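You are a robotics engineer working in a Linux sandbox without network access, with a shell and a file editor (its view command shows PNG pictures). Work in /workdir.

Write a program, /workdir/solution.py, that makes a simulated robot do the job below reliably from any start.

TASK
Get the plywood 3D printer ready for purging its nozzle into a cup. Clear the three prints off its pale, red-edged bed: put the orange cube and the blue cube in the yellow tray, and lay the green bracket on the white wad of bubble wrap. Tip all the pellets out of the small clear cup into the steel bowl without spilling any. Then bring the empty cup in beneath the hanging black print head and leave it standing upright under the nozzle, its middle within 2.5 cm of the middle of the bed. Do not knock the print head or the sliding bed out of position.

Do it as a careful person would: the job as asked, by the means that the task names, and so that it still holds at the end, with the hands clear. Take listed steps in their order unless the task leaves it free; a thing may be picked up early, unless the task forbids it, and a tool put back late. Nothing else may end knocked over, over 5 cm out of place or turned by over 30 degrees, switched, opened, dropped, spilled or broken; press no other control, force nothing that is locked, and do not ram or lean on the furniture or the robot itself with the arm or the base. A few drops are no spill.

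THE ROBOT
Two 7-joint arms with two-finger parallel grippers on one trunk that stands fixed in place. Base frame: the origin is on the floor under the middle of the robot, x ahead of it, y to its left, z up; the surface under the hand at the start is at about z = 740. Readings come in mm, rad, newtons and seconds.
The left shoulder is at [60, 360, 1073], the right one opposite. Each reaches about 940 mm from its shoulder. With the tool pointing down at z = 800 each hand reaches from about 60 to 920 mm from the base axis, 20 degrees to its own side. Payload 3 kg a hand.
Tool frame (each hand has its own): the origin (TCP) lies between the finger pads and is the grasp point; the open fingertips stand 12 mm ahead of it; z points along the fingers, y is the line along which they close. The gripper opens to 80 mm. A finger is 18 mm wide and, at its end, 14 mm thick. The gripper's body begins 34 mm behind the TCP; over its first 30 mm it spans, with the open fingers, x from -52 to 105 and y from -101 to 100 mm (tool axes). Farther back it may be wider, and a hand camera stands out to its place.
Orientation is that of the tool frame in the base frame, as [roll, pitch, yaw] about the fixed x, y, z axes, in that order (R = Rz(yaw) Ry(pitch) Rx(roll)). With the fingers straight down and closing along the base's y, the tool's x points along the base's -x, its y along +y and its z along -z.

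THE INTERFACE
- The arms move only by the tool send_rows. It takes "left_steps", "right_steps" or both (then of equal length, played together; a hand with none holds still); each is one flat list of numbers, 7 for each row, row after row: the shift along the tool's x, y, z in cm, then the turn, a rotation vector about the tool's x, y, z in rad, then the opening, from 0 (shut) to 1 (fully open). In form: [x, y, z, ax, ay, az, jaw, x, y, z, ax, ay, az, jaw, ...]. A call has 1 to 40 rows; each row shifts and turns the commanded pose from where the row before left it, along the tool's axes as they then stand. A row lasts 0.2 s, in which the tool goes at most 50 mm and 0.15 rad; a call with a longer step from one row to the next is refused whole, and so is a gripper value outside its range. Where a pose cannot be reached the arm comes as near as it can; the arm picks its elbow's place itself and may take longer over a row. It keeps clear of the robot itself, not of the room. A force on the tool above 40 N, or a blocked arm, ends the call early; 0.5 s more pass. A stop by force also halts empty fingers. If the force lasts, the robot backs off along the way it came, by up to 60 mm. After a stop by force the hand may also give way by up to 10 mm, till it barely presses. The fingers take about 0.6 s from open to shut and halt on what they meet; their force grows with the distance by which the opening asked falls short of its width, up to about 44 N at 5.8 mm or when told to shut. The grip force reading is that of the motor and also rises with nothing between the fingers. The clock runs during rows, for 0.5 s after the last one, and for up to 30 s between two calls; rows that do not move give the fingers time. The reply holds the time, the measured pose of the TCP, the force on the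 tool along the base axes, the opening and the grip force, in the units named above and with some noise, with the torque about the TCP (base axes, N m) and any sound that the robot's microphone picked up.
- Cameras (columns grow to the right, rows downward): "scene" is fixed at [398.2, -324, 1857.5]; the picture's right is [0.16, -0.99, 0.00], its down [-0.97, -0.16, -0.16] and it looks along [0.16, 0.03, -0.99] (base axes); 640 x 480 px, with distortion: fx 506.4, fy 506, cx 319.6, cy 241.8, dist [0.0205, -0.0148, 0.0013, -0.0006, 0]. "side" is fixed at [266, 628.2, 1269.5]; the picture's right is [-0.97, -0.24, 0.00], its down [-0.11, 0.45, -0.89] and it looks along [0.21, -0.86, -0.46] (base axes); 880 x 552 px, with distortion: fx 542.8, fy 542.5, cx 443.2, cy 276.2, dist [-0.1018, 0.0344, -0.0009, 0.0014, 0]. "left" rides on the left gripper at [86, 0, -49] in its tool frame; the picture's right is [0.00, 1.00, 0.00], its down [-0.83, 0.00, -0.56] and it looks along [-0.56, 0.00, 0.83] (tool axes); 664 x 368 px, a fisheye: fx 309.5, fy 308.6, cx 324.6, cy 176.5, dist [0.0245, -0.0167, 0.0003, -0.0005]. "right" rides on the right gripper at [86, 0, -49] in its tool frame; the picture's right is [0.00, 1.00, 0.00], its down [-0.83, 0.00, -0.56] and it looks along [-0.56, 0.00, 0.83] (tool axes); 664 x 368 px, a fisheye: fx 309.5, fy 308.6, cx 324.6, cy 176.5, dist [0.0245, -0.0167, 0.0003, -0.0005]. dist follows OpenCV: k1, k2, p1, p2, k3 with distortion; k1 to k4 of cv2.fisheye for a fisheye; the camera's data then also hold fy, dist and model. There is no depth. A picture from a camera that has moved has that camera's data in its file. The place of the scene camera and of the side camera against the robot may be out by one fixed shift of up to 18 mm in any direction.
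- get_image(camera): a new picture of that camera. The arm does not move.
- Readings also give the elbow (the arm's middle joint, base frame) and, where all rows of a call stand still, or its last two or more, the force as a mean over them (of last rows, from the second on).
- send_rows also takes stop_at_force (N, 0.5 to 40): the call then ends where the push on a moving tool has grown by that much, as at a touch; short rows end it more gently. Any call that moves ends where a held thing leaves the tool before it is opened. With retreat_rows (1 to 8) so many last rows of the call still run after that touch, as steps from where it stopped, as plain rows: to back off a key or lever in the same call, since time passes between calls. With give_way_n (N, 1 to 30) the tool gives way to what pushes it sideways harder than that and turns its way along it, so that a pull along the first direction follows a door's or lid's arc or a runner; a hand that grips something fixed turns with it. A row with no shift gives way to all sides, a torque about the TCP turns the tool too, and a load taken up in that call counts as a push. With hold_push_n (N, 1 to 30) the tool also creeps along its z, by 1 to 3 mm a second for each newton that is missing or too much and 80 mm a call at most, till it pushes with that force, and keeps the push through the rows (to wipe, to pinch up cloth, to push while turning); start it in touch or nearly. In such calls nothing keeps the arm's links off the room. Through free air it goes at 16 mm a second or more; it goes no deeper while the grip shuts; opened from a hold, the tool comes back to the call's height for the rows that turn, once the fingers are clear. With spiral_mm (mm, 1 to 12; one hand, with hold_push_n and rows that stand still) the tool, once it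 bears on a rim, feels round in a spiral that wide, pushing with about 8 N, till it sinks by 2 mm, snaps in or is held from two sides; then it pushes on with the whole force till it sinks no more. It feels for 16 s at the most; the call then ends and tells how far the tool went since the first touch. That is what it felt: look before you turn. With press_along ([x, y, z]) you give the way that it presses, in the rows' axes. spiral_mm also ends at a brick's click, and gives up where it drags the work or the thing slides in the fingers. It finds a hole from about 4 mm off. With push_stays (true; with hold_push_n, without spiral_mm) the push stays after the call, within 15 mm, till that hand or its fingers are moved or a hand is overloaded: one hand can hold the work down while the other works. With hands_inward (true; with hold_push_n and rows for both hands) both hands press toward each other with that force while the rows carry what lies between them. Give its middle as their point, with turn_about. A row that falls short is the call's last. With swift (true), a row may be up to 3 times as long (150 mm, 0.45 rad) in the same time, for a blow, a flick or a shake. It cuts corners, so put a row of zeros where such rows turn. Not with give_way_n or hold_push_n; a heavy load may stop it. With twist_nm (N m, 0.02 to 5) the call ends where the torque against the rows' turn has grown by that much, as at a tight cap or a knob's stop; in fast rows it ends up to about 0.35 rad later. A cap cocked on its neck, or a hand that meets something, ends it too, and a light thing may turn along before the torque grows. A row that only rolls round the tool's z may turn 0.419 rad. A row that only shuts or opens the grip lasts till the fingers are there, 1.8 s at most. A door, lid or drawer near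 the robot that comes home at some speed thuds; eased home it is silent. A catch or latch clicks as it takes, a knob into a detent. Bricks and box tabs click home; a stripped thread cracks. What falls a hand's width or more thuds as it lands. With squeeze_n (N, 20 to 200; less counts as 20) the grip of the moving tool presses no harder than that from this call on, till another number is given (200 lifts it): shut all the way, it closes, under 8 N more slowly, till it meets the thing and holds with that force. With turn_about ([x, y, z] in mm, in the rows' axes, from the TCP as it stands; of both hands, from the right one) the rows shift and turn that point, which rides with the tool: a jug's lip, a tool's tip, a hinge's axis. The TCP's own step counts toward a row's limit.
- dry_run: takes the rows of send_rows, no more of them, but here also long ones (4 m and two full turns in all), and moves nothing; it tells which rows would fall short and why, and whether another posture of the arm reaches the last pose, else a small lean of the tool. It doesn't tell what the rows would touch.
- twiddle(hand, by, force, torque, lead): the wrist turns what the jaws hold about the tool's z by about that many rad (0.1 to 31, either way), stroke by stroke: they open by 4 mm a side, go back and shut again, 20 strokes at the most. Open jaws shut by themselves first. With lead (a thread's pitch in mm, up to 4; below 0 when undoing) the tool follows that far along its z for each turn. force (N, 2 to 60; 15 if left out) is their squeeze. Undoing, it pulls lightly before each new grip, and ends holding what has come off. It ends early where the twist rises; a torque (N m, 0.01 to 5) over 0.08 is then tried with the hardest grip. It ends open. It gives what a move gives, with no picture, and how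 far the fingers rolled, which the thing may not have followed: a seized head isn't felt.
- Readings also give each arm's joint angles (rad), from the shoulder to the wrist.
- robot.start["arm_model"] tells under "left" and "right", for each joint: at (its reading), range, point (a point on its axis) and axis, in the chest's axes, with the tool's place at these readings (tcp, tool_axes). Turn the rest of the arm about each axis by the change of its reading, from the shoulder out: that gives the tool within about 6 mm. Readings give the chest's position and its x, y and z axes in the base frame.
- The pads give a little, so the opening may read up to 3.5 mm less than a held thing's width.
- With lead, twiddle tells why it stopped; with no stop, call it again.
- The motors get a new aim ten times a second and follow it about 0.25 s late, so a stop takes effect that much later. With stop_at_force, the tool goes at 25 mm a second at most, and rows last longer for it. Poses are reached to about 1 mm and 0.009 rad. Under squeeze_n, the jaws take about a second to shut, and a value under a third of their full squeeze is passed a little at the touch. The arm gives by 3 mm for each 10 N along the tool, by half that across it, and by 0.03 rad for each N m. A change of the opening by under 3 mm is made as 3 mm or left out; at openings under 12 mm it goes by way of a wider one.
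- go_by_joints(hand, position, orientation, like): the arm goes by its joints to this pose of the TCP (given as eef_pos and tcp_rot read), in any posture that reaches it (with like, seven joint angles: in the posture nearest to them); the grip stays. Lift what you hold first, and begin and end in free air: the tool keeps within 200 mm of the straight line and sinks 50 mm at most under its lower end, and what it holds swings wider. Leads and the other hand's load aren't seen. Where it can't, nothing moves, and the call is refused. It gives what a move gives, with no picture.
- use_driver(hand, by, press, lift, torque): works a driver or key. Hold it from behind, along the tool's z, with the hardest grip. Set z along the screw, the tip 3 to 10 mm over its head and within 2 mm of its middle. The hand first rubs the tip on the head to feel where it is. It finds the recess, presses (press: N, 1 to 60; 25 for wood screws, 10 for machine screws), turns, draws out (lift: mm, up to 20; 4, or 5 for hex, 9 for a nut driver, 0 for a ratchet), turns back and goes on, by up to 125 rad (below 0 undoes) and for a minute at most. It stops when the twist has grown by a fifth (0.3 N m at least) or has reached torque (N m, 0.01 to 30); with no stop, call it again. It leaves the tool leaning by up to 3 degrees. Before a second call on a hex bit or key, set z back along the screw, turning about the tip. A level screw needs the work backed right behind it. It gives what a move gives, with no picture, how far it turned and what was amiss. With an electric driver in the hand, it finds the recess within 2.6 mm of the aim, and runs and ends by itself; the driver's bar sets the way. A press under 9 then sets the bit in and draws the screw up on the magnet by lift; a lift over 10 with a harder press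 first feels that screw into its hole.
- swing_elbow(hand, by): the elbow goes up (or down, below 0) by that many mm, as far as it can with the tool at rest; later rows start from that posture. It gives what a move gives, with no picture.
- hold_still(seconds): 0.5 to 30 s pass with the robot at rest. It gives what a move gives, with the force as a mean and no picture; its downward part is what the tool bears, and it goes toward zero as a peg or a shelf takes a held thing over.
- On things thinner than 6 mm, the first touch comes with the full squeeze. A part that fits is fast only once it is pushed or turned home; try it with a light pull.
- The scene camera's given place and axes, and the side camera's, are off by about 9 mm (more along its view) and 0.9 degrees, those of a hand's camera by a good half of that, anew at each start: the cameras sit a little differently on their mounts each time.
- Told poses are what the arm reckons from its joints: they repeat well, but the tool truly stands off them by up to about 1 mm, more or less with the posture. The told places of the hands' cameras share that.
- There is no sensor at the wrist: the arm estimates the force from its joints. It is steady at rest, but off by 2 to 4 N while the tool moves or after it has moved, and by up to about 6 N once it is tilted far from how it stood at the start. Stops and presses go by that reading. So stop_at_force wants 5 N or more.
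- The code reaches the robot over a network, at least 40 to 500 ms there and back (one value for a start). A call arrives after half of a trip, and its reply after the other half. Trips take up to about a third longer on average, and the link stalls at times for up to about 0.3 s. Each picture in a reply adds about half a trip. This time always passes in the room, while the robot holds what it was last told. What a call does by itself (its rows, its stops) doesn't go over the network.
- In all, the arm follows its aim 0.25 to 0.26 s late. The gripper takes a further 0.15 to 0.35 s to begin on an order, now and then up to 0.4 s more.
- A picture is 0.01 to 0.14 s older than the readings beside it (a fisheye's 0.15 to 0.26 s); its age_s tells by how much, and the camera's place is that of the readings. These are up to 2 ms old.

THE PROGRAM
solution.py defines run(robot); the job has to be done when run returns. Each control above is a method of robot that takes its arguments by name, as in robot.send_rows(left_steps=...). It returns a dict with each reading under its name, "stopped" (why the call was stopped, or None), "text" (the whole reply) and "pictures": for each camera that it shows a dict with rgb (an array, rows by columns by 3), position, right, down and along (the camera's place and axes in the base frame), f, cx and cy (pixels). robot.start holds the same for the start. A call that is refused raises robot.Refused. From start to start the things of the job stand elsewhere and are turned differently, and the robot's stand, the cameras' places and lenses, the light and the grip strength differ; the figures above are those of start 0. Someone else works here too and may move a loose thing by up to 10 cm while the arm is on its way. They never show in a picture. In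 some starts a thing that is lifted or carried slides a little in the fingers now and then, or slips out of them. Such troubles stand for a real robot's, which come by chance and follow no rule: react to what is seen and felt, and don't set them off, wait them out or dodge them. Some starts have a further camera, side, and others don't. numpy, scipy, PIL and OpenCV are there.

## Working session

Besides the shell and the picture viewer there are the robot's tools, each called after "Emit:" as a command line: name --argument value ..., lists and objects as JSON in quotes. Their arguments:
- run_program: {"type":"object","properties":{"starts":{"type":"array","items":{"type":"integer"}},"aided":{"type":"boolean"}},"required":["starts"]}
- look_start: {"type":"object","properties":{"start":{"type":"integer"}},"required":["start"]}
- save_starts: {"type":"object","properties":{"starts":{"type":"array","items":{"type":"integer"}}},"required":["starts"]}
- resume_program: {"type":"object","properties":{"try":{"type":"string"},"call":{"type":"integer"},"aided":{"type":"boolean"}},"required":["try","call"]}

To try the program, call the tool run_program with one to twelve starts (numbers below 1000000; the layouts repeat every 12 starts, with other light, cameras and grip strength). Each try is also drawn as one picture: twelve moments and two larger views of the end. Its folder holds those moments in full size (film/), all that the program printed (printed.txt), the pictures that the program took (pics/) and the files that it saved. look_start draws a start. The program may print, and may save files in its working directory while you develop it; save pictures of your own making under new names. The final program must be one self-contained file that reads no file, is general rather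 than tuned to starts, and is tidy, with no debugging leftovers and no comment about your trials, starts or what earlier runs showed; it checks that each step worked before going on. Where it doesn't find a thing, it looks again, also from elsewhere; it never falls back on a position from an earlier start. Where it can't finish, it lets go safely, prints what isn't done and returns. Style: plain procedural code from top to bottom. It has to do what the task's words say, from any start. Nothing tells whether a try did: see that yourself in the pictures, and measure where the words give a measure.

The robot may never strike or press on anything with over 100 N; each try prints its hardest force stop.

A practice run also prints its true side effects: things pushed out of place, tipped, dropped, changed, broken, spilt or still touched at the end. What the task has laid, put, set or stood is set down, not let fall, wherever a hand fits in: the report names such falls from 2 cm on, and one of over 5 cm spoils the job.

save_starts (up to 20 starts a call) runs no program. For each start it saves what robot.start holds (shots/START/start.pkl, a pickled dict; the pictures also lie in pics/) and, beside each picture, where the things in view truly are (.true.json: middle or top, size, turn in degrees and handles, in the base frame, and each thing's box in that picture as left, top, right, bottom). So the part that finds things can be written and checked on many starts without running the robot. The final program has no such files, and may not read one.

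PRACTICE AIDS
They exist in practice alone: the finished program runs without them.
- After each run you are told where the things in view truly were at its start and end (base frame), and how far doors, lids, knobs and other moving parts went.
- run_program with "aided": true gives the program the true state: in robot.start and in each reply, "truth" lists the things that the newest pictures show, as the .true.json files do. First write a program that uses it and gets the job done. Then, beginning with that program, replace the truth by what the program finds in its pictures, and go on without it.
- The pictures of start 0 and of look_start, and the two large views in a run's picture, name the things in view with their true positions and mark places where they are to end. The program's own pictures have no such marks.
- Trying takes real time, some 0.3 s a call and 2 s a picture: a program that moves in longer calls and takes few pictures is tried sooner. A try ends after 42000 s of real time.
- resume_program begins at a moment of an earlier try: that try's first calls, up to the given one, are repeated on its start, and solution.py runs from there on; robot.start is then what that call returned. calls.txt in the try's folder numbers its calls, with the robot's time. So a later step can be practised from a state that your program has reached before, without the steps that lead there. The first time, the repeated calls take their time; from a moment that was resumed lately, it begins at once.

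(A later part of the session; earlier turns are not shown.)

Emit:
run_program --starts '[13,14,15,17,18,19,21,23]' --aided true

```text
start 13: the program ran to its end; ended at 173 s after 120 calls; force stops 0; side effects: none; picture: runs/008_start13/film.png
truly, at the start (base frame, mm): test cube middle [581.0, -491.0, 827.0], turned 76.0 degrees; kitting tray floor top [319.0, 118.0, 743.0], turned -161.0 degrees; test cube middle [619.0, -387.0, 827.0], turned -43.0 degrees; printed bracket middle [764.0, -413.0, 832.0], turned 88.0 degrees; wad of bubble wrap middle [301.0, -406.0, 775.0], turned -88.0 degrees; pellet cup middle [258.0, -209.0, 780.0], turned -103.0 degrees; sorting bowl middle [332.0, -84.0, 763.0], turned -6.0 degrees; plywood printer bed middle [695.0, -455.0, 804.0], slid to 60.0 (shut -60.0, open 60.0); bike load selector dial middle [186.0, -591.0, 1100.0], turned to 0.0 degrees (shut 0.0, open 120.0); plywood printer print head middle [676.0, -455.0, 1132.0], slid to 0.0 (shut -120.0, open 120.0); filament feed tube middle [486.0, -779.0, 1250.0]; plywood printer gantry middle [709.0, -460.0, 1130.0], slid to 240.0 (shut 0.0, open 250.0); ear muffs middle [485.0, -623.0, 809.0], turned -20.0 degrees; enclosure left door middle [362.0, -859.0, 964.0], turned to 41.0 degrees (shut 0.0, open 120.0); plywood printer home button middle [745.0, -595.0, 1237.0], slid to -0.0 (shut 0.0, open 3.0); small carton middle [421.0, -362.0, 782.0], turned -90.0 degrees
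truly, at the end (base frame, mm): test cube middle [308.0, 114.0, 759.0], turned -177.0 degrees; kitting tray floor top [319.0, 118.0, 743.0], turned -161.0 degrees; test cube middle [358.0, 132.0, 759.0], turned -172.0 degrees; printed bracket middle [294.0, -415.0, 826.0], turned -127.0 degrees; wad of bubble wrap middle [301.0, -406.0, 775.0], turned -88.0 degrees; pellet cup middle [690.0, -455.0, 852.0], turned 19.0 degrees; sorting bowl middle [332.0, -84.0, 763.0], turned -6.0 degrees; plywood printer bed middle [695.0, -455.0, 804.0], slid to 60.0 (shut -60.0, open 60.0); small carton middle [421.0, -362.0, 782.0], turned -90.0 degrees; plywood printer power switch middle [739.0, -283.0, 1034.0], turned to -0.0 degrees (shut 0.0, open 50.0); plywood printer print head middle [676.0, -455.0, 1132.0], slid to 0.0 (shut -120.0, open 120.0); plywood printer gantry middle [709.0, -460.0, 1130.0], slid to 240.0 (shut 0.0, open 250.0)
truly, parts that move: plywood printer bed slides from -60 (shut) to 60 (open) mm: 60 at the start, 60 to 60 on the way, 60 at the end; bike load selector dial turns from 0 (shut) to 120 (open) degrees: 0 at the start, 0 to 0 on the way, 0 at the end; plywood printer print head slides from -120 (shut) to 120 (open) mm: 0 at the start, 0 to 0 on the way, 0 at the end; plywood printer gantry slides from 0 (shut) to 250 (open) mm: 240 at the start, 240 to 240 on the way, 240 at the end; enclosure left door turns from 0 (shut) to 120 (open) degrees: 41 at the start, 41 to 41 on the way, 41 at the end; plywood printer home button slides from 0 (shut) to 3 (open) mm: -0 at the start, -0 to -0 on the way, -0 at the end; plywood printer power switch turns from 0 (shut) to 50 (open) degrees: -0 at the start, -0 to -0 on the way, -0 at the end; bike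 desk clamp knob turns from 0 (shut) to 180 (open) degrees: 180 at the start, 180 to 180 on the way, 180 at the end
 41.7 lies orange cube [308.0, 114.0, 759.0] 0
 71.3 lies blue cube [358.0, 132.0, 759.0] 0
105.3 lies bracket [294.0, -415.0, 826.0] 6
165.6 lies cup [690.0, -455.0, 852.0] 0
Done.
cpu 6

start 14: the program ran to its end; ended at 312 s after 204 calls; force stops 0; side effects: none; picture: runs/008_start14/film.png
truly, at the start (base frame, mm): test cube middle [726.0, -316.0, 827.0], turned -112.0 degrees; kitting tray floor top [470.0, 180.0, 743.0], turned 0.0 degrees; test cube middle [722.0, -486.0, 827.0], turned -168.0 degrees; printed bracket middle [788.0, -364.0, 832.0], turned -5.0 degrees; wad of bubble wrap middle [337.0, -434.0, 775.0], turned -98.0 degrees; pellet cup middle [460.0, -167.0, 780.0], turned -34.0 degrees; sorting bowl middle [359.0, 35.0, 763.0], turned 91.0 degrees; plywood printer bed middle [745.0, -405.0, 804.0], slid to 60.0 (shut -60.0, open 60.0); small carton middle [471.0, -312.0, 782.0], turned -90.0 degrees; plywood printer print head middle [726.0, -405.0, 1132.0], slid to 0.0 (shut -120.0, open 120.0); packed sleeping bag middle [885.0, 50.0, 1103.0], turned -90.0 degrees; plywood printer power switch middle [789.0, -233.0, 1034.0], turned to -0.0 degrees (shut 0.0, open 50.0); plywood printer gantry middle [759.0, -410.0, 1130.0], slid to 240.0 (shut 0.0, open 250.0); ear muffs middle [535.0, -573.0, 809.0], turned -20.0 degrees; camping carton middle [845.0, 70.0, 849.0], turned -90.0 degrees; kitting tray middle [470.0, 180.0, 755.0], turned 0.0 degrees
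truly, at the end (base frame, mm): test cube middle [474.0, 176.0, 759.0], turned -95.0 degrees; kitting tray floor top [470.0, 180.0, 743.0], turned 0.0 degrees; test cube middle [427.0, 184.0, 759.0], turned -131.0 degrees; printed bracket middle [785.0, -365.0, 832.0], turned -6.0 degrees; wad of bubble wrap middle [337.0, -434.0, 775.0], turned -98.0 degrees; pellet cup middle [460.0, -167.0, 780.0], turned -34.0 degrees; sorting bowl middle [359.0, 35.0, 763.0], turned 91.0 degrees; plywood printer bed middle [749.0, -405.0, 804.0], slid to 55.6 (shut -60.0, open 60.0); small carton middle [471.0, -312.0, 782.0], turned -90.0 degrees; plywood printer power switch middle [789.0, -233.0, 1034.0], turned to -0.0 degrees (shut 0.0, open 50.0); plywood printer print head middle [726.0, -405.0, 1132.0], slid to 0.0 (shut -120.0, open 120.0); plywood printer gantry middle [759.0, -410.0, 1130.0], slid to 240.0 (shut 0.0, open 250.0); kitting tray middle [470.0, 180.0, 755.0], turned 0.0 degrees
truly, parts that move: plywood printer bed slides from -60 (shut) to 60 (open) mm: 60 at the start, 54.3 to 60 on the way, 55.6 at the end; plywood printer print head slides from -120 (shut) to 120 (open) mm: 0 at the start, 0 to 0 on the way, 0 at the end; plywood printer power switch turns from 0 (shut) to 50 (open) degrees: -0 at the start, -0 to -0 on the way, -0 at the end; plywood printer gantry slides from 0 (shut) to 250 (open) mm: 240 at the start, 240 to 240 on the way, 240 at the end; bike desk slides from 0 (shut) to 100 (open) mm: -0 at the start, -0 to -0 on the way, -0 at the end; enclosure left door turns from 0 (shut) to 120 (open) degrees: 41 at the start, 41 to 41 on the way, 41 at the end
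 54.5 lies orange cube [474.0, 176.0, 759.0] 0
 86.2 lies blue cube [427.0, 184.0, 759.0] 0
Bracket onto the wad: the grasp missed.
Bracket onto the wad: the grasp missed.
Bracket onto the wad: the grasp missed.
195.2 131 dev elbow 6 wrist 29 [1.28, 0.76, -1.13, 2.34, 0.35, -0.17, -2.51] [1.281, 0.756, -1.18, 2.347, 0.073, -0.171, -2.264]
196.7 MOVED bed [745.0, -405.0, 804.0] None -> [748.0, -405.0, 804.0] None None tcp [ 685. -327.  956.]
Bracket onto the wad: the grasp missed.
Bracket onto the wad: the grasp missed.
Bracket onto the wad: the grasp missed.
Not done: Bracket onto the wad; Pellets into the bowl; Cup under the nozzle
cpu 18

start 15: the program ran to its end; ended at 202 s after 133 calls; force stops 0; side effects: none; picture: runs/008_start15/film.png
truly, at the start (base frame, mm): test cube middle [739.0, -486.0, 827.0], turned 166.0 degrees; kitting tray floor top [470.0, 130.0, 743.0], turned 0.0 degrees; test cube middle [705.0, -569.0, 827.0], turned -29.0 degrees; printed bracket middle [772.0, -422.0, 832.0], turned -89.0 degrees; wad of bubble wrap middle [337.0, -484.0, 775.0], turned -98.0 degrees; pellet cup middle [414.0, -223.0, 780.0], turned 16.0 degrees; sorting bowl middle [427.0, -78.0, 763.0], turned 151.0 degrees; plywood printer bed middle [745.0, -455.0, 804.0], slid to 60.0 (shut -60.0, open 60.0); bike load selector dial middle [236.0, -591.0, 1100.0], turned to 0.0 degrees (shut 0.0, open 120.0); bike desk middle [128.0, -750.0, 1136.0], slid to -0.0 (shut 0.0, open 100.0); packed sleeping bag middle [885.0, 0.0, 1103.0], turned -90.0 degrees; kitting tray middle [470.0, 130.0, 755.0], turned 0.0 degrees; plywood printer power switch middle [789.0, -283.0, 1034.0], turned to -0.0 degrees (shut 0.0, open 50.0); small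 carton middle [471.0, -362.0, 782.0], turned -90.0 degrees
truly, at the end (base frame, mm): test cube middle [473.0, 131.0, 759.0], turned -92.0 degrees; kitting tray floor top [470.0, 130.0, 743.0], turned 0.0 degrees; test cube middle [423.0, 130.0, 759.0], turned -174.0 degrees; printed bracket middle [330.0, -481.0, 826.0], turned 102.0 degrees; wad of bubble wrap middle [337.0, -484.0, 775.0], turned -98.0 degrees; pellet cup middle [741.0, -455.0, 852.0], turned 119.0 degrees; sorting bowl middle [427.0, -78.0, 763.0], turned 151.0 degrees; plywood printer bed middle [745.0, -455.0, 804.0], slid to 60.0 (shut -60.0, open 60.0); small carton middle [471.0, -362.0, 782.0], turned -90.0 degrees; plywood printer power switch middle [789.0, -283.0, 1034.0], turned to -0.0 degrees (shut 0.0, open 50.0); plywood printer print head middle [726.0, -455.0, 1132.0], slid to 0.0 (shut -120.0, open 120.0); plywood printer gantry middle [759.0, -460.0, 1130.0], slid to 240.0 (shut 0.0, open 250.0); kitting tray middle [470.0, 130.0, 755.0], turned 0.0 degrees
truly, parts that move: plywood printer bed slides from -60 (shut) to 60 (open) mm: 60 at the start, 60 to 60 on the way, 60 at the end; bike load selector dial turns from 0 (shut) to 120 (open) degrees: 0 at the start, 0 to 0 on the way, 0 at the end; bike desk slides from 0 (shut) to 100 (open) mm: -0 at the start, -0 to -0 on the way, -0 at the end; plywood printer power switch turns from 0 (shut) to 50 (open) degrees: -0 at the start, -0 to -0 on the way, -0 at the end; plywood printer print head slides from -120 (shut) to 120 (open) mm: 0 at the start, 0 to 0 on the way, 0 at the end; plywood printer gantry slides from 0 (shut) to 250 (open) mm: 240 at the start, 240 to 240 on the way, 240 at the end; plywood printer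 home button slides from 0 (shut) to 3 (open) mm: -0 at the start, -0 to -0 on the way, -0 at the end; bike desk clamp knob turns from 0 (shut) to 180 (open) degrees: 180 at the start, 180 to 180 on the way, 180 at the end
 51.7 lies orange cube [473.0, 131.0, 759.0] 0
 95.1 lies blue cube [423.0, 130.0, 759.0] 0
128.6 lies bracket [330.0, -481.0, 826.0] 6
196.8 lies cup [741.0, -455.0, 852.0] 0
Done.
cpu 6

start 17: the program ran to its end; ended at 196 s after 134 calls; force stops 0; side effects: none; picture: runs/008_start17/film.png
truly, at the start (base frame, mm): test cube middle [749.0, -365.0, 827.0], turned 0.0 degrees; kitting tray floor top [470.0, 180.0, 743.0], turned 0.0 degrees; test cube middle [800.0, -443.0, 827.0], turned -2.0 degrees; printed bracket middle [691.0, -397.0, 832.0], turned -155.0 degrees; wad of bubble wrap middle [337.0, -434.0, 775.0], turned -98.0 degrees; pellet cup middle [464.0, -140.0, 780.0], turned -107.0 degrees; sorting bowl middle [379.0, 23.0, 763.0], turned -166.0 degrees; plywood printer bed middle [745.0, -405.0, 804.0], slid to 60.0 (shut -60.0, open 60.0); bike load selector dial middle [236.0, -541.0, 1100.0], turned to 0.0 degrees (shut 0.0, open 120.0); bike desk middle [128.0, -700.0, 1136.0], slid to -0.0 (shut 0.0, open 100.0); plywood printer print head middle [726.0, -405.0, 1132.0], slid to 0.0 (shut -120.0, open 120.0); filament feed tube middle [536.0, -729.0, 1250.0]; small carton middle [471.0, -312.0, 782.0], turned -90.0 degrees; plywood printer power switch middle [789.0, -233.0, 1034.0], turned to -0.0 degrees (shut 0.0, open 50.0); packed sleeping bag middle [885.0, 50.0, 1103.0], turned -90.0 degrees; plywood printer gantry middle [759.0, -410.0, 1130.0], slid to 240.0 (shut 0.0, open 250.0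)
truly, at the end (base frame, mm): test cube middle [470.0, 176.0, 759.0], turned 91.0 degrees; kitting tray floor top [470.0, 180.0, 743.0], turned 0.0 degrees; test cube middle [412.0, 185.0, 759.0], turned -7.0 degrees; printed bracket middle [335.0, -412.0, 827.0], turned 83.0 degrees; wad of bubble wrap middle [337.0, -434.0, 775.0], turned -98.0 degrees; pellet cup middle [742.0, -405.0, 852.0], turned -24.0 degrees; sorting bowl middle [379.0, 23.0, 763.0], turned -166.0 degrees; plywood printer bed middle [745.0, -405.0, 804.0], slid to 60.0 (shut -60.0, open 60.0); small carton middle [471.0, -312.0, 782.0], turned -90.0 degrees; plywood printer power switch middle [789.0, -233.0, 1034.0], turned to -0.0 degrees (shut 0.0, open 50.0); plywood printer print head middle [726.0, -405.0, 1132.0], slid to 0.0 (shut -120.0, open 120.0); plywood printer gantry middle [759.0, -410.0, 1130.0], slid to 240.0 (shut 0.0, open 250.0)
truly, parts that move: plywood printer bed slides from -60 (shut) to 60 (open) mm: 60 at the start, 60 to 60 on the way, 60 at the end; bike load selector dial turns from 0 (shut) to 120 (open) degrees: 0 at the start, 0 to 0 on the way, 0 at the end; bike desk slides from 0 (shut) to 100 (open) mm: -0 at the start, -0 to -0 on the way, -0 at the end; plywood printer print head slides from -120 (shut) to 120 (open) mm: 0 at the start, 0 to 0 on the way, 0 at the end; plywood printer power switch turns from 0 (shut) to 50 (open) degrees: -0 at the start, -0 to -0 on the way, -0 at the end; plywood printer gantry slides from 0 (shut) to 250 (open) mm: 240 at the start, 240 to 240 on the way, 240 at the end; plywood printer home button slides from 0 (shut) to 3 (open) mm: -0 at the start, -0 to -0 on the way, -0 at the end; bike desk clamp knob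 turns from 0 (shut) to 180 (open) degrees: 180 at the start, 180 to 180 on the way, 180 at the end
 47.2 lies orange cube [470.0, 176.0, 759.0] 0
 80.6 #55 send_rows stopped in row 7 (right hand): the force on the tool changed by as much as was asked; the commanded pose now lies on the row's line, as far along as the tool got [416.7, 182.8, 768.7] [0.1, 1.3, 2.8] 30.1 {}
 86.3 lies blue cube [412.0, 185.0, 759.0] 0
116.0 lies bracket [335.0, -412.0, 827.0] 6
188.6 lies cup [742.0, -405.0, 852.0] 0
Done.
cpu 8

start 18: the program ran to its end; ended at 287 s after 171 calls; force stops 0; side effects: none; picture: runs/008_start18/film.png
truly, at the start (base frame, mm): test cube middle [778.0, -332.0, 827.0], turned -82.0 degrees; kitting tray floor top [418.0, 185.0, 743.0], turned -26.0 degrees; test cube middle [663.0, -460.0, 827.0], turned 52.0 degrees; printed bracket middle [667.0, -340.0, 832.0], turned -167.0 degrees; wad of bubble wrap middle [337.0, -434.0, 775.0], turned -98.0 degrees; pellet cup middle [331.0, -115.0, 780.0], turned -53.0 degrees; sorting bowl middle [470.0, -10.0, 763.0], turned -90.0 degrees; plywood printer bed middle [745.0, -405.0, 804.0], slid to 60.0 (shut -60.0, open 60.0); bike load selector dial middle [236.0, -541.0, 1100.0], turned to 0.0 degrees (shut 0.0, open 120.0); bike desk middle [128.0, -700.0, 1136.0], slid to -0.0 (shut 0.0, open 100.0); plywood printer print head middle [726.0, -405.0, 1132.0], slid to 0.0 (shut -120.0, open 120.0); filament feed tube middle [536.0, -729.0, 1250.0]; packed sleeping bag middle [885.0, 50.0, 1103.0], turned -90.0 degrees; plywood printer power switch middle [789.0, -233.0, 1034.0], turned to -0.0 degrees (shut 0.0, open 50.0); small carton middle [471.0, -312.0, 782.0],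 turned -90.0 degrees; plywood printer gantry middle [759.0, -410.0, 1130.0], slid to 240.0 (shut 0.0, open 250.0)
truly, at the end (base frame, mm): test cube middle [422.0, 183.0, 759.0], turned -94.0 degrees; kitting tray floor top [418.0, 185.0, 743.0], turned -26.0 degrees; test cube middle [375.0, 201.0, 759.0], turned 142.0 degrees; printed bracket middle [333.0, -416.0, 827.0], turned 72.0 degrees; wad of bubble wrap middle [337.0, -434.0, 775.0], turned -98.0 degrees; pellet cup middle [742.0, -407.0, 852.0], turned 138.0 degrees; sorting bowl middle [430.0, -55.0, 763.0], turned -90.0 degrees; plywood printer bed middle [745.0, -405.0, 804.0], slid to 60.0 (shut -60.0, open 60.0); small carton middle [471.0, -312.0, 782.0], turned -90.0 degrees; plywood printer power switch middle [789.0, -233.0, 1034.0], turned to -0.0 degrees (shut 0.0, open 50.0); plywood printer print head middle [726.0, -405.0, 1132.0], slid to 0.0 (shut -120.0, open 120.0); plywood printer gantry middle [759.0, -410.0, 1130.0], slid to 240.0 (shut 0.0, open 250.0); kitting tray middle [418.0, 185.0, 755.0], turned -26.0 degrees
truly, parts that move: plywood printer bed slides from -60 (shut) to 60 (open) mm: 60 at the start, 60 to 60 on the way, 60 at the end; bike load selector dial turns from 0 (shut) to 120 (open) degrees: 0 at the start, 0 to 0 on the way, 0 at the end; bike desk slides from 0 (shut) to 100 (open) mm: -0 at the start, -0 to -0 on the way, -0 at the end; plywood printer print head slides from -120 (shut) to 120 (open) mm: 0 at the start, 0 to 0 on the way, 0 at the end; plywood printer power switch turns from 0 (shut) to 50 (open) degrees: -0 at the start, -0 to -0 on the way, -0 at the end; plywood printer gantry slides from 0 (shut) to 250 (open) mm: 240 at the start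, 240 to 240 on the way, 240 at the end; enclosure left door turns from 0 (shut) to 120 (open) degrees: 41 at the start, 41 to 41 on the way, 41 at the end; bike desk clamp knob turns from 0 (shut) to 180 (open) degrees: 180 at the start, 180 to 180 on the way, 180 at the end
 63.6 lies orange cube [422.0, 183.0, 759.0] 0
 74.7 MOVED bowl [470.0, -10.0, 763.0] -90.0 -> [430.0, -55.0, 763.0] -90.0 0 tcp [ 662. -462.  879.]
 81.6 50 dev elbow 77 wrist 107 [0.29, 0.24, -0.4, 2.31, 0.11, 0.5, 1.2] [0.265, 0.466, -0.459, 2.037, 0.515, 0.658, 1.682]
 81.6 #50 go_by_joints stopped (right hand): the held thing left the tool; the commanded pose is now the measured one [660.9, -462.1, 879.3] [1.2, 0.2, -0.4] 0.0 {}
Blue cube into the tray: the blue cube slipped out of the fingers.
 95.6 lies blue cube [671.0, -483.0, 827.0] 0
114.3 #68 send_rows stopped in row 7 (right hand): the held thing left the tool; the commanded pose is now the measured one [670.0, -485.6, 879.4] [-0.1, -1.6, -0.8] 0.0 {}
Blue cube into the tray: the blue cube slipped out of the fingers.
130.6 lies blue cube [673.0, -496.0, 827.0] 0
174.3 lies blue cube [375.0, 201.0, 759.0] 0
207.2 lies bracket [333.0, -416.0, 827.0] 6
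280.3 lies cup [742.0, -407.0, 852.0] 0
Done.
cpu 10

start 19: the program ran to its end; ended at 48 s after 26 calls; force stops 0; side effects: none; picture: runs/008_start19/film.png
truly, at the start (base frame, mm): test cube middle [736.0, -517.0, 827.0], turned 89.0 degrees; kitting tray floor top [471.0, 156.0, 743.0], turned 14.0 degrees; test cube middle [787.0, -460.0, 827.0], turned -37.0 degrees; printed bracket middle [759.0, -295.0, 832.0], turned -60.0 degrees; wad of bubble wrap middle [337.0, -434.0, 775.0], turned -98.0 degrees; pellet cup middle [378.0, -221.0, 780.0], turned 113.0 degrees; sorting bowl middle [419.0, -32.0, 763.0], turned 81.0 degrees; plywood printer bed middle [745.0, -405.0, 804.0], slid to 60.0 (shut -60.0, open 60.0); bike load selector dial middle [236.0, -541.0, 1100.0], turned to 0.0 degrees (shut 0.0, open 120.0); bike desk middle [128.0, -700.0, 1136.0], slid to -0.0 (shut 0.0, open 100.0); kitting tray middle [471.0, 156.0, 755.0], turned 14.0 degrees; plywood printer power switch middle [789.0, -233.0, 1034.0], turned to -0.0 degrees (shut 0.0, open 50.0); packed sleeping bag middle [885.0, 50.0, 1103.0], turned -90.0 degrees; small carton middle [471.0, -312.0, 782.0], turned -90.0 degrees; filament feed tube middle [536.0, -729.0, 1250.0]; plywood printer print head middle [726.0, -405.0, 1132.0], slid to 0.0 (shut -120.0, open 120.0)
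truly, at the end (base frame, mm): test cube middle [810.0, -517.0, 827.0], turned 90.0 degrees; kitting tray floor top [471.0, 156.0, 743.0], turned 14.0 degrees; test cube middle [787.0, -460.0, 827.0], turned -37.0 degrees; printed bracket middle [759.0, -295.0, 832.0], turned -60.0 degrees; wad of bubble wrap middle [337.0, -434.0, 775.0], turned -98.0 degrees; pellet cup middle [378.0, -221.0, 780.0], turned 113.0 degrees; sorting bowl middle [419.0, -32.0, 763.0], turned 81.0 degrees; plywood printer bed middle [745.0, -405.0, 804.0], slid to 60.0 (shut -60.0, open 60.0); small carton middle [471.0, -312.0, 782.0], turned -90.0 degrees; plywood printer power switch middle [789.0, -233.0, 1034.0], turned to -0.0 degrees (shut 0.0, open 50.0); plywood printer print head middle [726.0, -405.0, 1132.0], slid to 0.0 (shut -120.0, open 120.0); plywood printer gantry middle [759.0, -410.0, 1130.0], slid to 240.0 (shut 0.0, open 250.0); kitting tray middle [471.0, 156.0, 755.0], turned 14.0 degrees
truly, parts that move: plywood printer bed slides from -60 (shut) to 60 (open) mm: 60 at the start, 60 to 60 on the way, 60 at the end; bike load selector dial turns from 0 (shut) to 120 (open) degrees: 0 at the start, 0 to 0 on the way, 0 at the end; bike desk slides from 0 (shut) to 100 (open) mm: -0 at the start, -0 to -0 on the way, -0 at the end; plywood printer power switch turns from 0 (shut) to 50 (open) degrees: -0 at the start, -0 to -0 on the way, -0 at the end; plywood printer print head slides from -120 (shut) to 120 (open) mm: 0 at the start, 0 to 0 on the way, 0 at the end; bike desk clamp knob turns from 0 (shut) to 180 (open) degrees: 180 at the start, 180 to 180 on the way, 180 at the end; plywood printer gantry slides from 0 (shut) to 250 (open) mm: 240 at the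 start, 240 to 240 on the way, 240 at the end; plywood printer home button slides from 0 (shut) to 3 (open) mm: -0 at the start, -0 to -0 on the way, -0 at the end
 30.4 MOVED orange cube [736.0, -517.0, 827.0] 89.0 -> [810.0, -517.0, 827.0] 90.0 0 tcp [ 727. -516.  879.]
Orange cube into the tray: the arm has no room there.
Orange cube into the tray: the arm has no room there.
Orange cube into the tray: the arm has no room there.
Orange cube into the tray: the arm has no room there.
Orange cube into the tray: the arm has no room there.
Orange cube into the tray: the arm has no room there.
Not done: Orange cube into the tray; Blue cube into the tray; Bracket onto the wad; Pellets into the bowl; Cup under the nozzle
cpu 11

start 21: the program ran to its end; ended at 187 s after 126 calls; force stops 0; side effects: none; picture: runs/008_start21/film.png
truly, at the start (base frame, mm): test cube middle [665.0, -411.0, 827.0], turned 90.0 degrees; kitting tray floor top [470.0, 130.0, 743.0], turned 0.0 degrees; test cube middle [738.0, -369.0, 827.0], turned -46.0 degrees; printed bracket middle [646.0, -354.0, 832.0], turned -57.0 degrees; wad of bubble wrap middle [337.0, -484.0, 775.0], turned -98.0 degrees; pellet cup middle [358.0, -18.0, 780.0], turned 73.0 degrees; sorting bowl middle [393.0, -190.0, 763.0], turned -151.0 degrees; plywood printer bed middle [745.0, -455.0, 804.0], slid to 60.0 (shut -60.0, open 60.0); bike load selector dial middle [236.0, -591.0, 1100.0], turned to 0.0 degrees (shut 0.0, open 120.0); bike desk middle [128.0, -750.0, 1136.0], slid to -0.0 (shut 0.0, open 100.0); small carton middle [471.0, -362.0, 782.0], turned -90.0 degrees; packed sleeping bag middle [885.0, 0.0, 1103.0], turned -90.0 degrees; kitting tray middle [470.0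, 130.0, 755.0], turned 0.0 degrees; plywood printer power switch middle [789.0, -283.0, 1034.0], turned to -0.0 degrees (shut 0.0, open 50.0); plywood printer print head middle [726.0, -455.0, 1132.0], slid to 0.0 (shut -120.0, open 120.0)
truly, at the end (base frame, mm): test cube middle [483.0, 126.0, 759.0], turned -162.0 degrees; kitting tray floor top [470.0, 130.0, 743.0], turned 0.0 degrees; test cube middle [424.0, 129.0, 759.0], turned -70.0 degrees; printed bracket middle [337.0, -467.0, 827.0], turned 75.0 degrees; wad of bubble wrap middle [337.0, -484.0, 775.0], turned -98.0 degrees; pellet cup middle [741.0, -454.0, 852.0], turned -109.0 degrees; sorting bowl middle [393.0, -190.0, 763.0], turned -151.0 degrees; plywood printer bed middle [745.0, -455.0, 804.0], slid to 60.0 (shut -60.0, open 60.0); small carton middle [471.0, -362.0, 782.0], turned -90.0 degrees; plywood printer power switch middle [789.0, -283.0, 1034.0], turned to -0.0 degrees (shut 0.0, open 50.0); plywood printer print head middle [726.0, -455.0, 1132.0], slid to 0.0 (shut -120.0, open 120.0); plywood printer gantry middle [759.0, -460.0, 1130.0], slid to 240.0 (shut 0.0, open 250.0)
truly, parts that move: plywood printer bed slides from -60 (shut) to 60 (open) mm: 60 at the start, 60 to 60 on the way, 60 at the end; bike load selector dial turns from 0 (shut) to 120 (open) degrees: 0 at the start, 0 to 0 on the way, 0 at the end; bike desk slides from 0 (shut) to 100 (open) mm: -0 at the start, -0 to -0 on the way, -0 at the end; plywood printer power switch turns from 0 (shut) to 50 (open) degrees: -0 at the start, -0 to -0 on the way, -0 at the end; plywood printer print head slides from -120 (shut) to 120 (open) mm: 0 at the start, 0 to 0 on the way, 0 at the end; plywood printer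 gantry slides from 0 (shut) to 250 (open) mm: 240 at the start, 240 to 240 on the way, 240 at the end; plywood printer home button slides from 0 (shut) to 3 (open) mm: -0 at the start, -0 to -0 on the way, -0 at the end; bike desk clamp knob turns from 0 (shut) to 180 (open) degrees: 180 at the start, 180 to 180 on the way, 180 at the end
 26.1 MOVED bracket [646.0, -354.0, 832.0] -57.0 -> [676.0, -349.0, 832.0] -57.0 0 tcp [ 664. -407.  883.]
 51.2 lies orange cube [483.0, 126.0, 759.0] 0
 75.1 in hand blue cube off [ 4.8  0.4 -2.6] tilt 1/0
 84.2 lies blue cube [424.0, 129.0, 759.0] 0
113.4 lies bracket [337.0, -467.0, 827.0] 6
179.5 lies cup [741.0, -454.0, 852.0] 0
Done.
cpu 9

start 23: the program ran to its end; ended at 158 s after 86 calls; force stops 0; side effects: none; picture: runs/008_start23/film.png
truly, at the start (base frame, mm): test cube middle [663.0, -473.0, 827.0], turned 67.0 degrees; kitting tray floor top [397.0, 147.0, 743.0], turned -174.0 degrees; test cube middle [676.0, -549.0, 827.0], turned 124.0 degrees; printed bracket middle [578.0, -509.0, 832.0], turned -95.0 degrees; wad of bubble wrap middle [287.0, -484.0, 775.0], turned -98.0 degrees; pellet cup middle [349.0, -216.0, 780.0], turned -105.0 degrees; sorting bowl middle [406.0, -38.0, 763.0], turned -128.0 degrees; plywood printer bed middle [695.0, -455.0, 804.0], slid to 60.0 (shut -60.0, open 60.0); plywood printer print head middle [676.0, -455.0, 1132.0], slid to 0.0 (shut -120.0, open 120.0); plywood printer gantry middle [709.0, -460.0, 1130.0], slid to 240.0 (shut 0.0, open 250.0); filament feed tube middle [486.0, -779.0, 1250.0]; ear muffs middle [485.0, -623.0, 809.0], turned -20.0 degrees; plywood printer power switch middle [739.0, -283.0, 1034.0], turned to -0.0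 degrees (shut 0.0, open 50.0); small carton middle [421.0, -362.0, 782.0], turned -90.0 degrees; enclosure left door middle [362.0, -859.0, 964.0], turned to 41.0 degrees (shut 0.0, open 120.0); safety glasses middle [549.0, -900.0, 1262.0], turned -20.0 degrees
truly, at the end (base frame, mm): test cube middle [369.0, 146.0, 759.0], turned 102.0 degrees; kitting tray floor top [397.0, 147.0, 743.0], turned -174.0 degrees; test cube middle [430.0, 135.0, 759.0], turned 61.0 degrees; printed bracket middle [398.0, -517.0, 760.0], turned -78.0 degrees; wad of bubble wrap middle [287.0, -484.0, 775.0], turned -98.0 degrees; pellet cup middle [349.0, -216.0, 780.0], turned -105.0 degrees; sorting bowl middle [406.0, -38.0, 763.0], turned -128.0 degrees; plywood printer bed middle [695.0, -455.0, 804.0], slid to 60.0 (shut -60.0, open 60.0); small carton middle [421.0, -362.0, 782.0], turned -90.0 degrees; plywood printer power switch middle [739.0, -283.0, 1034.0], turned to -0.0 degrees (shut 0.0, open 50.0); plywood printer print head middle [676.0, -455.0, 1132.0], slid to 0.0 (shut -120.0, open 120.0); plywood printer gantry middle [709.0, -460.0, 1130.0], slid to 240.0 (shut 0.0, open 250.0)
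truly, parts that move: plywood printer bed slides from -60 (shut) to 60 (open) mm: 60 at the start, 60 to 60 on the way, 60 at the end; plywood printer print head slides from -120 (shut) to 120 (open) mm: 0 at the start, 0 to 0 on the way, 0 at the end; plywood printer gantry slides from 0 (shut) to 250 (open) mm: 240 at the start, 240 to 240 on the way, 240 at the end; plywood printer power switch turns from 0 (shut) to 50 (open) degrees: -0 at the start, -0 to -0 on the way, -0 at the end; enclosure left door turns from 0 (shut) to 120 (open) degrees: 41 at the start, 41 to 41 on the way, 41 at the end; bike desk clamp knob turns from 0 (shut) to 180 (open) degrees: 180 at the start, 180 to 180 on the way, 180 at the end; bike desk steady screw turns from 0 (shut) to 180 (open) degrees: 180 at the start, 180 to 180 on the way, 180 at the end
 52.1 lies orange cube [369.0, 146.0, 759.0] 0
 95.2 lies blue cube [430.0, 135.0, 759.0] 0
137.0 lies bracket [398.0, -517.0, 760.0] 0
Bracket onto the wad: the bracket has not come to lie on the wad.
Bracket onto the wad: the arm has no room there.
Bracket onto the wad: the arm has no room there.
Bracket onto the wad: the arm has no room there.
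Bracket onto the wad: the arm has no room there.
Bracket onto the wad: the arm has no room there.
Not done: Bracket onto the wad; Pellets into the bowl; Cup under the nozzle
cpu 14
```

```bash
cd /workdir; ls; ls src runs; wc -l src/*.py; cat src/a_head.py
```

```text
arm.py
build.py
core.py
e2.py
geo.py
kin.py
mock.py
mont.py
ov.py
pics
refine.py
runs
shots
solution.py
src
start0
t1.py
t2.py
t3.py
t4.py
t5.py
tmp
tr.py
z1.py
z2.py
z3.py
runs:
003_start0
004_start0
005_start0
006_start0
007_start0
007_start10
007_start4
007_start8
008_start13
008_start14
008_start15
008_start17
008_start18
008_start19
008_start21
008_start23

src:
a_head.py
b_motion.py
c_vision.py
d_job.py
dev_aided.py
dev_log.py
   91 src/a_head.py
  301 src/b_motion.py
    0 src/c_vision.py
  278 src/d_job.py
   14 src/dev_aided.py
   68 src/dev_log.py
  752 total
"""Clear the printer's bed, empty the pellet cup into the bowl and stand the cup under the nozzle.

The right arm does the work and finds the things with its hand camera; the left arm waits aside.
Lengths are in mm, joint angles in rad and all other angles in degrees.
A step that goes wrong raises RuntimeError, and is then tried again from a fresh look.
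"""
import cv2
import numpy as np
from scipy.ndimage import map_coordinates
from scipy.optimize import least_squares
from scipy.spatial import ConvexHull
from scipy.spatial.transform import Rotation

TABLE, BED = 740.0, 812.0
TABLE_FRONT = -480.0
UP = np.array([0.0, 0.0, 1.0])
CAMERA = np.array([86.0, 0.0, -49.0])
PRINTS = ("orange cube", "blue cube", "bracket")
SIZE = {"orange cube": (30, 30, 30), "blue cube": (30, 30, 30), "bracket": (30, 44, 40), "cup": (64, 64, 80),
        "bowl": (120, 120, 46), "tray": (200, 140, 30), "wad": (230, 130, 70)}
SYMMETRY = {"orange cube": 90, "blue cube": 90, "bracket": 360, "cup": 1, "bowl": 1, "tray": 180, "wad": 180}

# What stands round the printer, measured from the middle of its bed: x, y and z from and to, and the turn.
SURROUNDINGS = [
    (-42, 4, -26, 26, 1096, 1172, 0),         # print head
    (-28, -14, -7, 7, 1074, 1100, 0),         # nozzle
    (2, 26, -200, 190, 1118, 1142, 0),        # gantry bar
    (35, 280, 145, 215, 740, 1280, 0),        # left side of the frame
    (35, 280, -215, -145, 740, 1280, 0),      # right side of the frame
    (15, 45, 185, 250, 740, 1450, 0),         # left rods
    (15, 45, -250, -185, 740, 1290, 0),       # right rods
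    (2, 46, 208, 254, 740, 838, 0),           # left motor
    (2, 46, -254, -208, 740, 838, 0),         # right motor
    (42, 150, -215, 215, 1195, 1380, 0),      # top beam
    (90, 160, 60, 160, 960, 1110, 0),         # wires, lower part
    (30, 160, -30, 130, 1100, 1210, 0),       # wires, upper part
    (-158, -142, -170, 170, 740, 790, 0),     # front board
    (-268, -152, -206, -130, 740, 878, -20),  # ear muffs
    (-352, -266, -216, -130, 740, 764, 0),    # tape roll
    (-309, -239, 28, 158, 740, 825, 0),       # small carton
    (-90, 360, 308, 640, 740, 1250, 0),       # big carton and sleeping bag
    (-900, -350, -673, -73, 1138, 1174, -5),  # bike desk
    (-685, -355, -530, -130, 980, 1140, -5),  # its console
    (-260, 300, -900, -305, 740, 1250, 0),    # enclosure
]

# The hand as balls in the tool frame: x, y, z, radius and the room to leave round it.
HAND = ([(0, y, -54, 22, 22) for y in np.linspace(-82, 82, 9)]
        + [(0, y, z, r, 25) for y in (-72, -36, 0, 36, 72) for z, r in ((-78, 31), (-105, 33))]
        + [(0, y, -130, 26, 25) for y in (-65, 65)]
        + [(0, 0, z, 48, 28) for z in (-120, -155, -190, -225)]
        + [(26 * np.cos(a), 26 * np.sin(a), -269, 22, 28) for a in np.arange(6) * np.pi / 3]
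        + [(-41, y, z, 16, 18) for y in (-12, 12) for z in (-54, -70)]
        + [(95, 0, -61, 21, 22), (68, 0, -74, 12, 22), (45, 0, -82, 12, 22)])

RANDOM = np.random.default_rng(0)


def over(value, limit):
    """How far value lies above limit, or 0."""
    return np.maximum(value - limit, 0)


def wrap(angle, period):
    return (angle + period / 2) % period - period / 2


def attitude(heading, pitch=0.0, lean=0.0):
    """Tool axes, fingers down: the camera's side faces heading, and pitch raises that side."""
    angles = np.stack(np.broadcast_arrays(heading, np.negative(pitch), np.add(lean, 180.0)), -1)
    return Rotation.from_euler("ZYX", angles, degrees=True).as_matrix()


def level(turn, x, y=0.0):
    """The horizontal vector (x, y), turned about the vertical."""
    c, s = np.cos(np.radians(turn)), np.sin(np.radians(turn))
    return np.stack(np.broadcast_arrays(c * x - s * y, s * x + c * y, 0.0), -1)


def evolve(score, pool, spread, rounds, brood=100, enough=-np.inf):
    """Improve the rows of pool by random steps; give the row that score finds cheapest, and its cost."""
    cost = score(pool)
    for _ in range(rounds):
        if cost.min() < enough:
            break
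        best = np.argsort(cost)[:brood // 8]
        steps = RANDOM.normal(size=(brood, pool.shape[1])) * RANDOM.uniform(0.2, 1, (brood, 1)) ** 2
        young = pool[RANDOM.choice(best, brood)] + steps * spread
        cost = np.r_[cost[best], score(young)]
        pool = np.r_[pool[best], young]
    return pool[cost.argmin()], cost.min()
```

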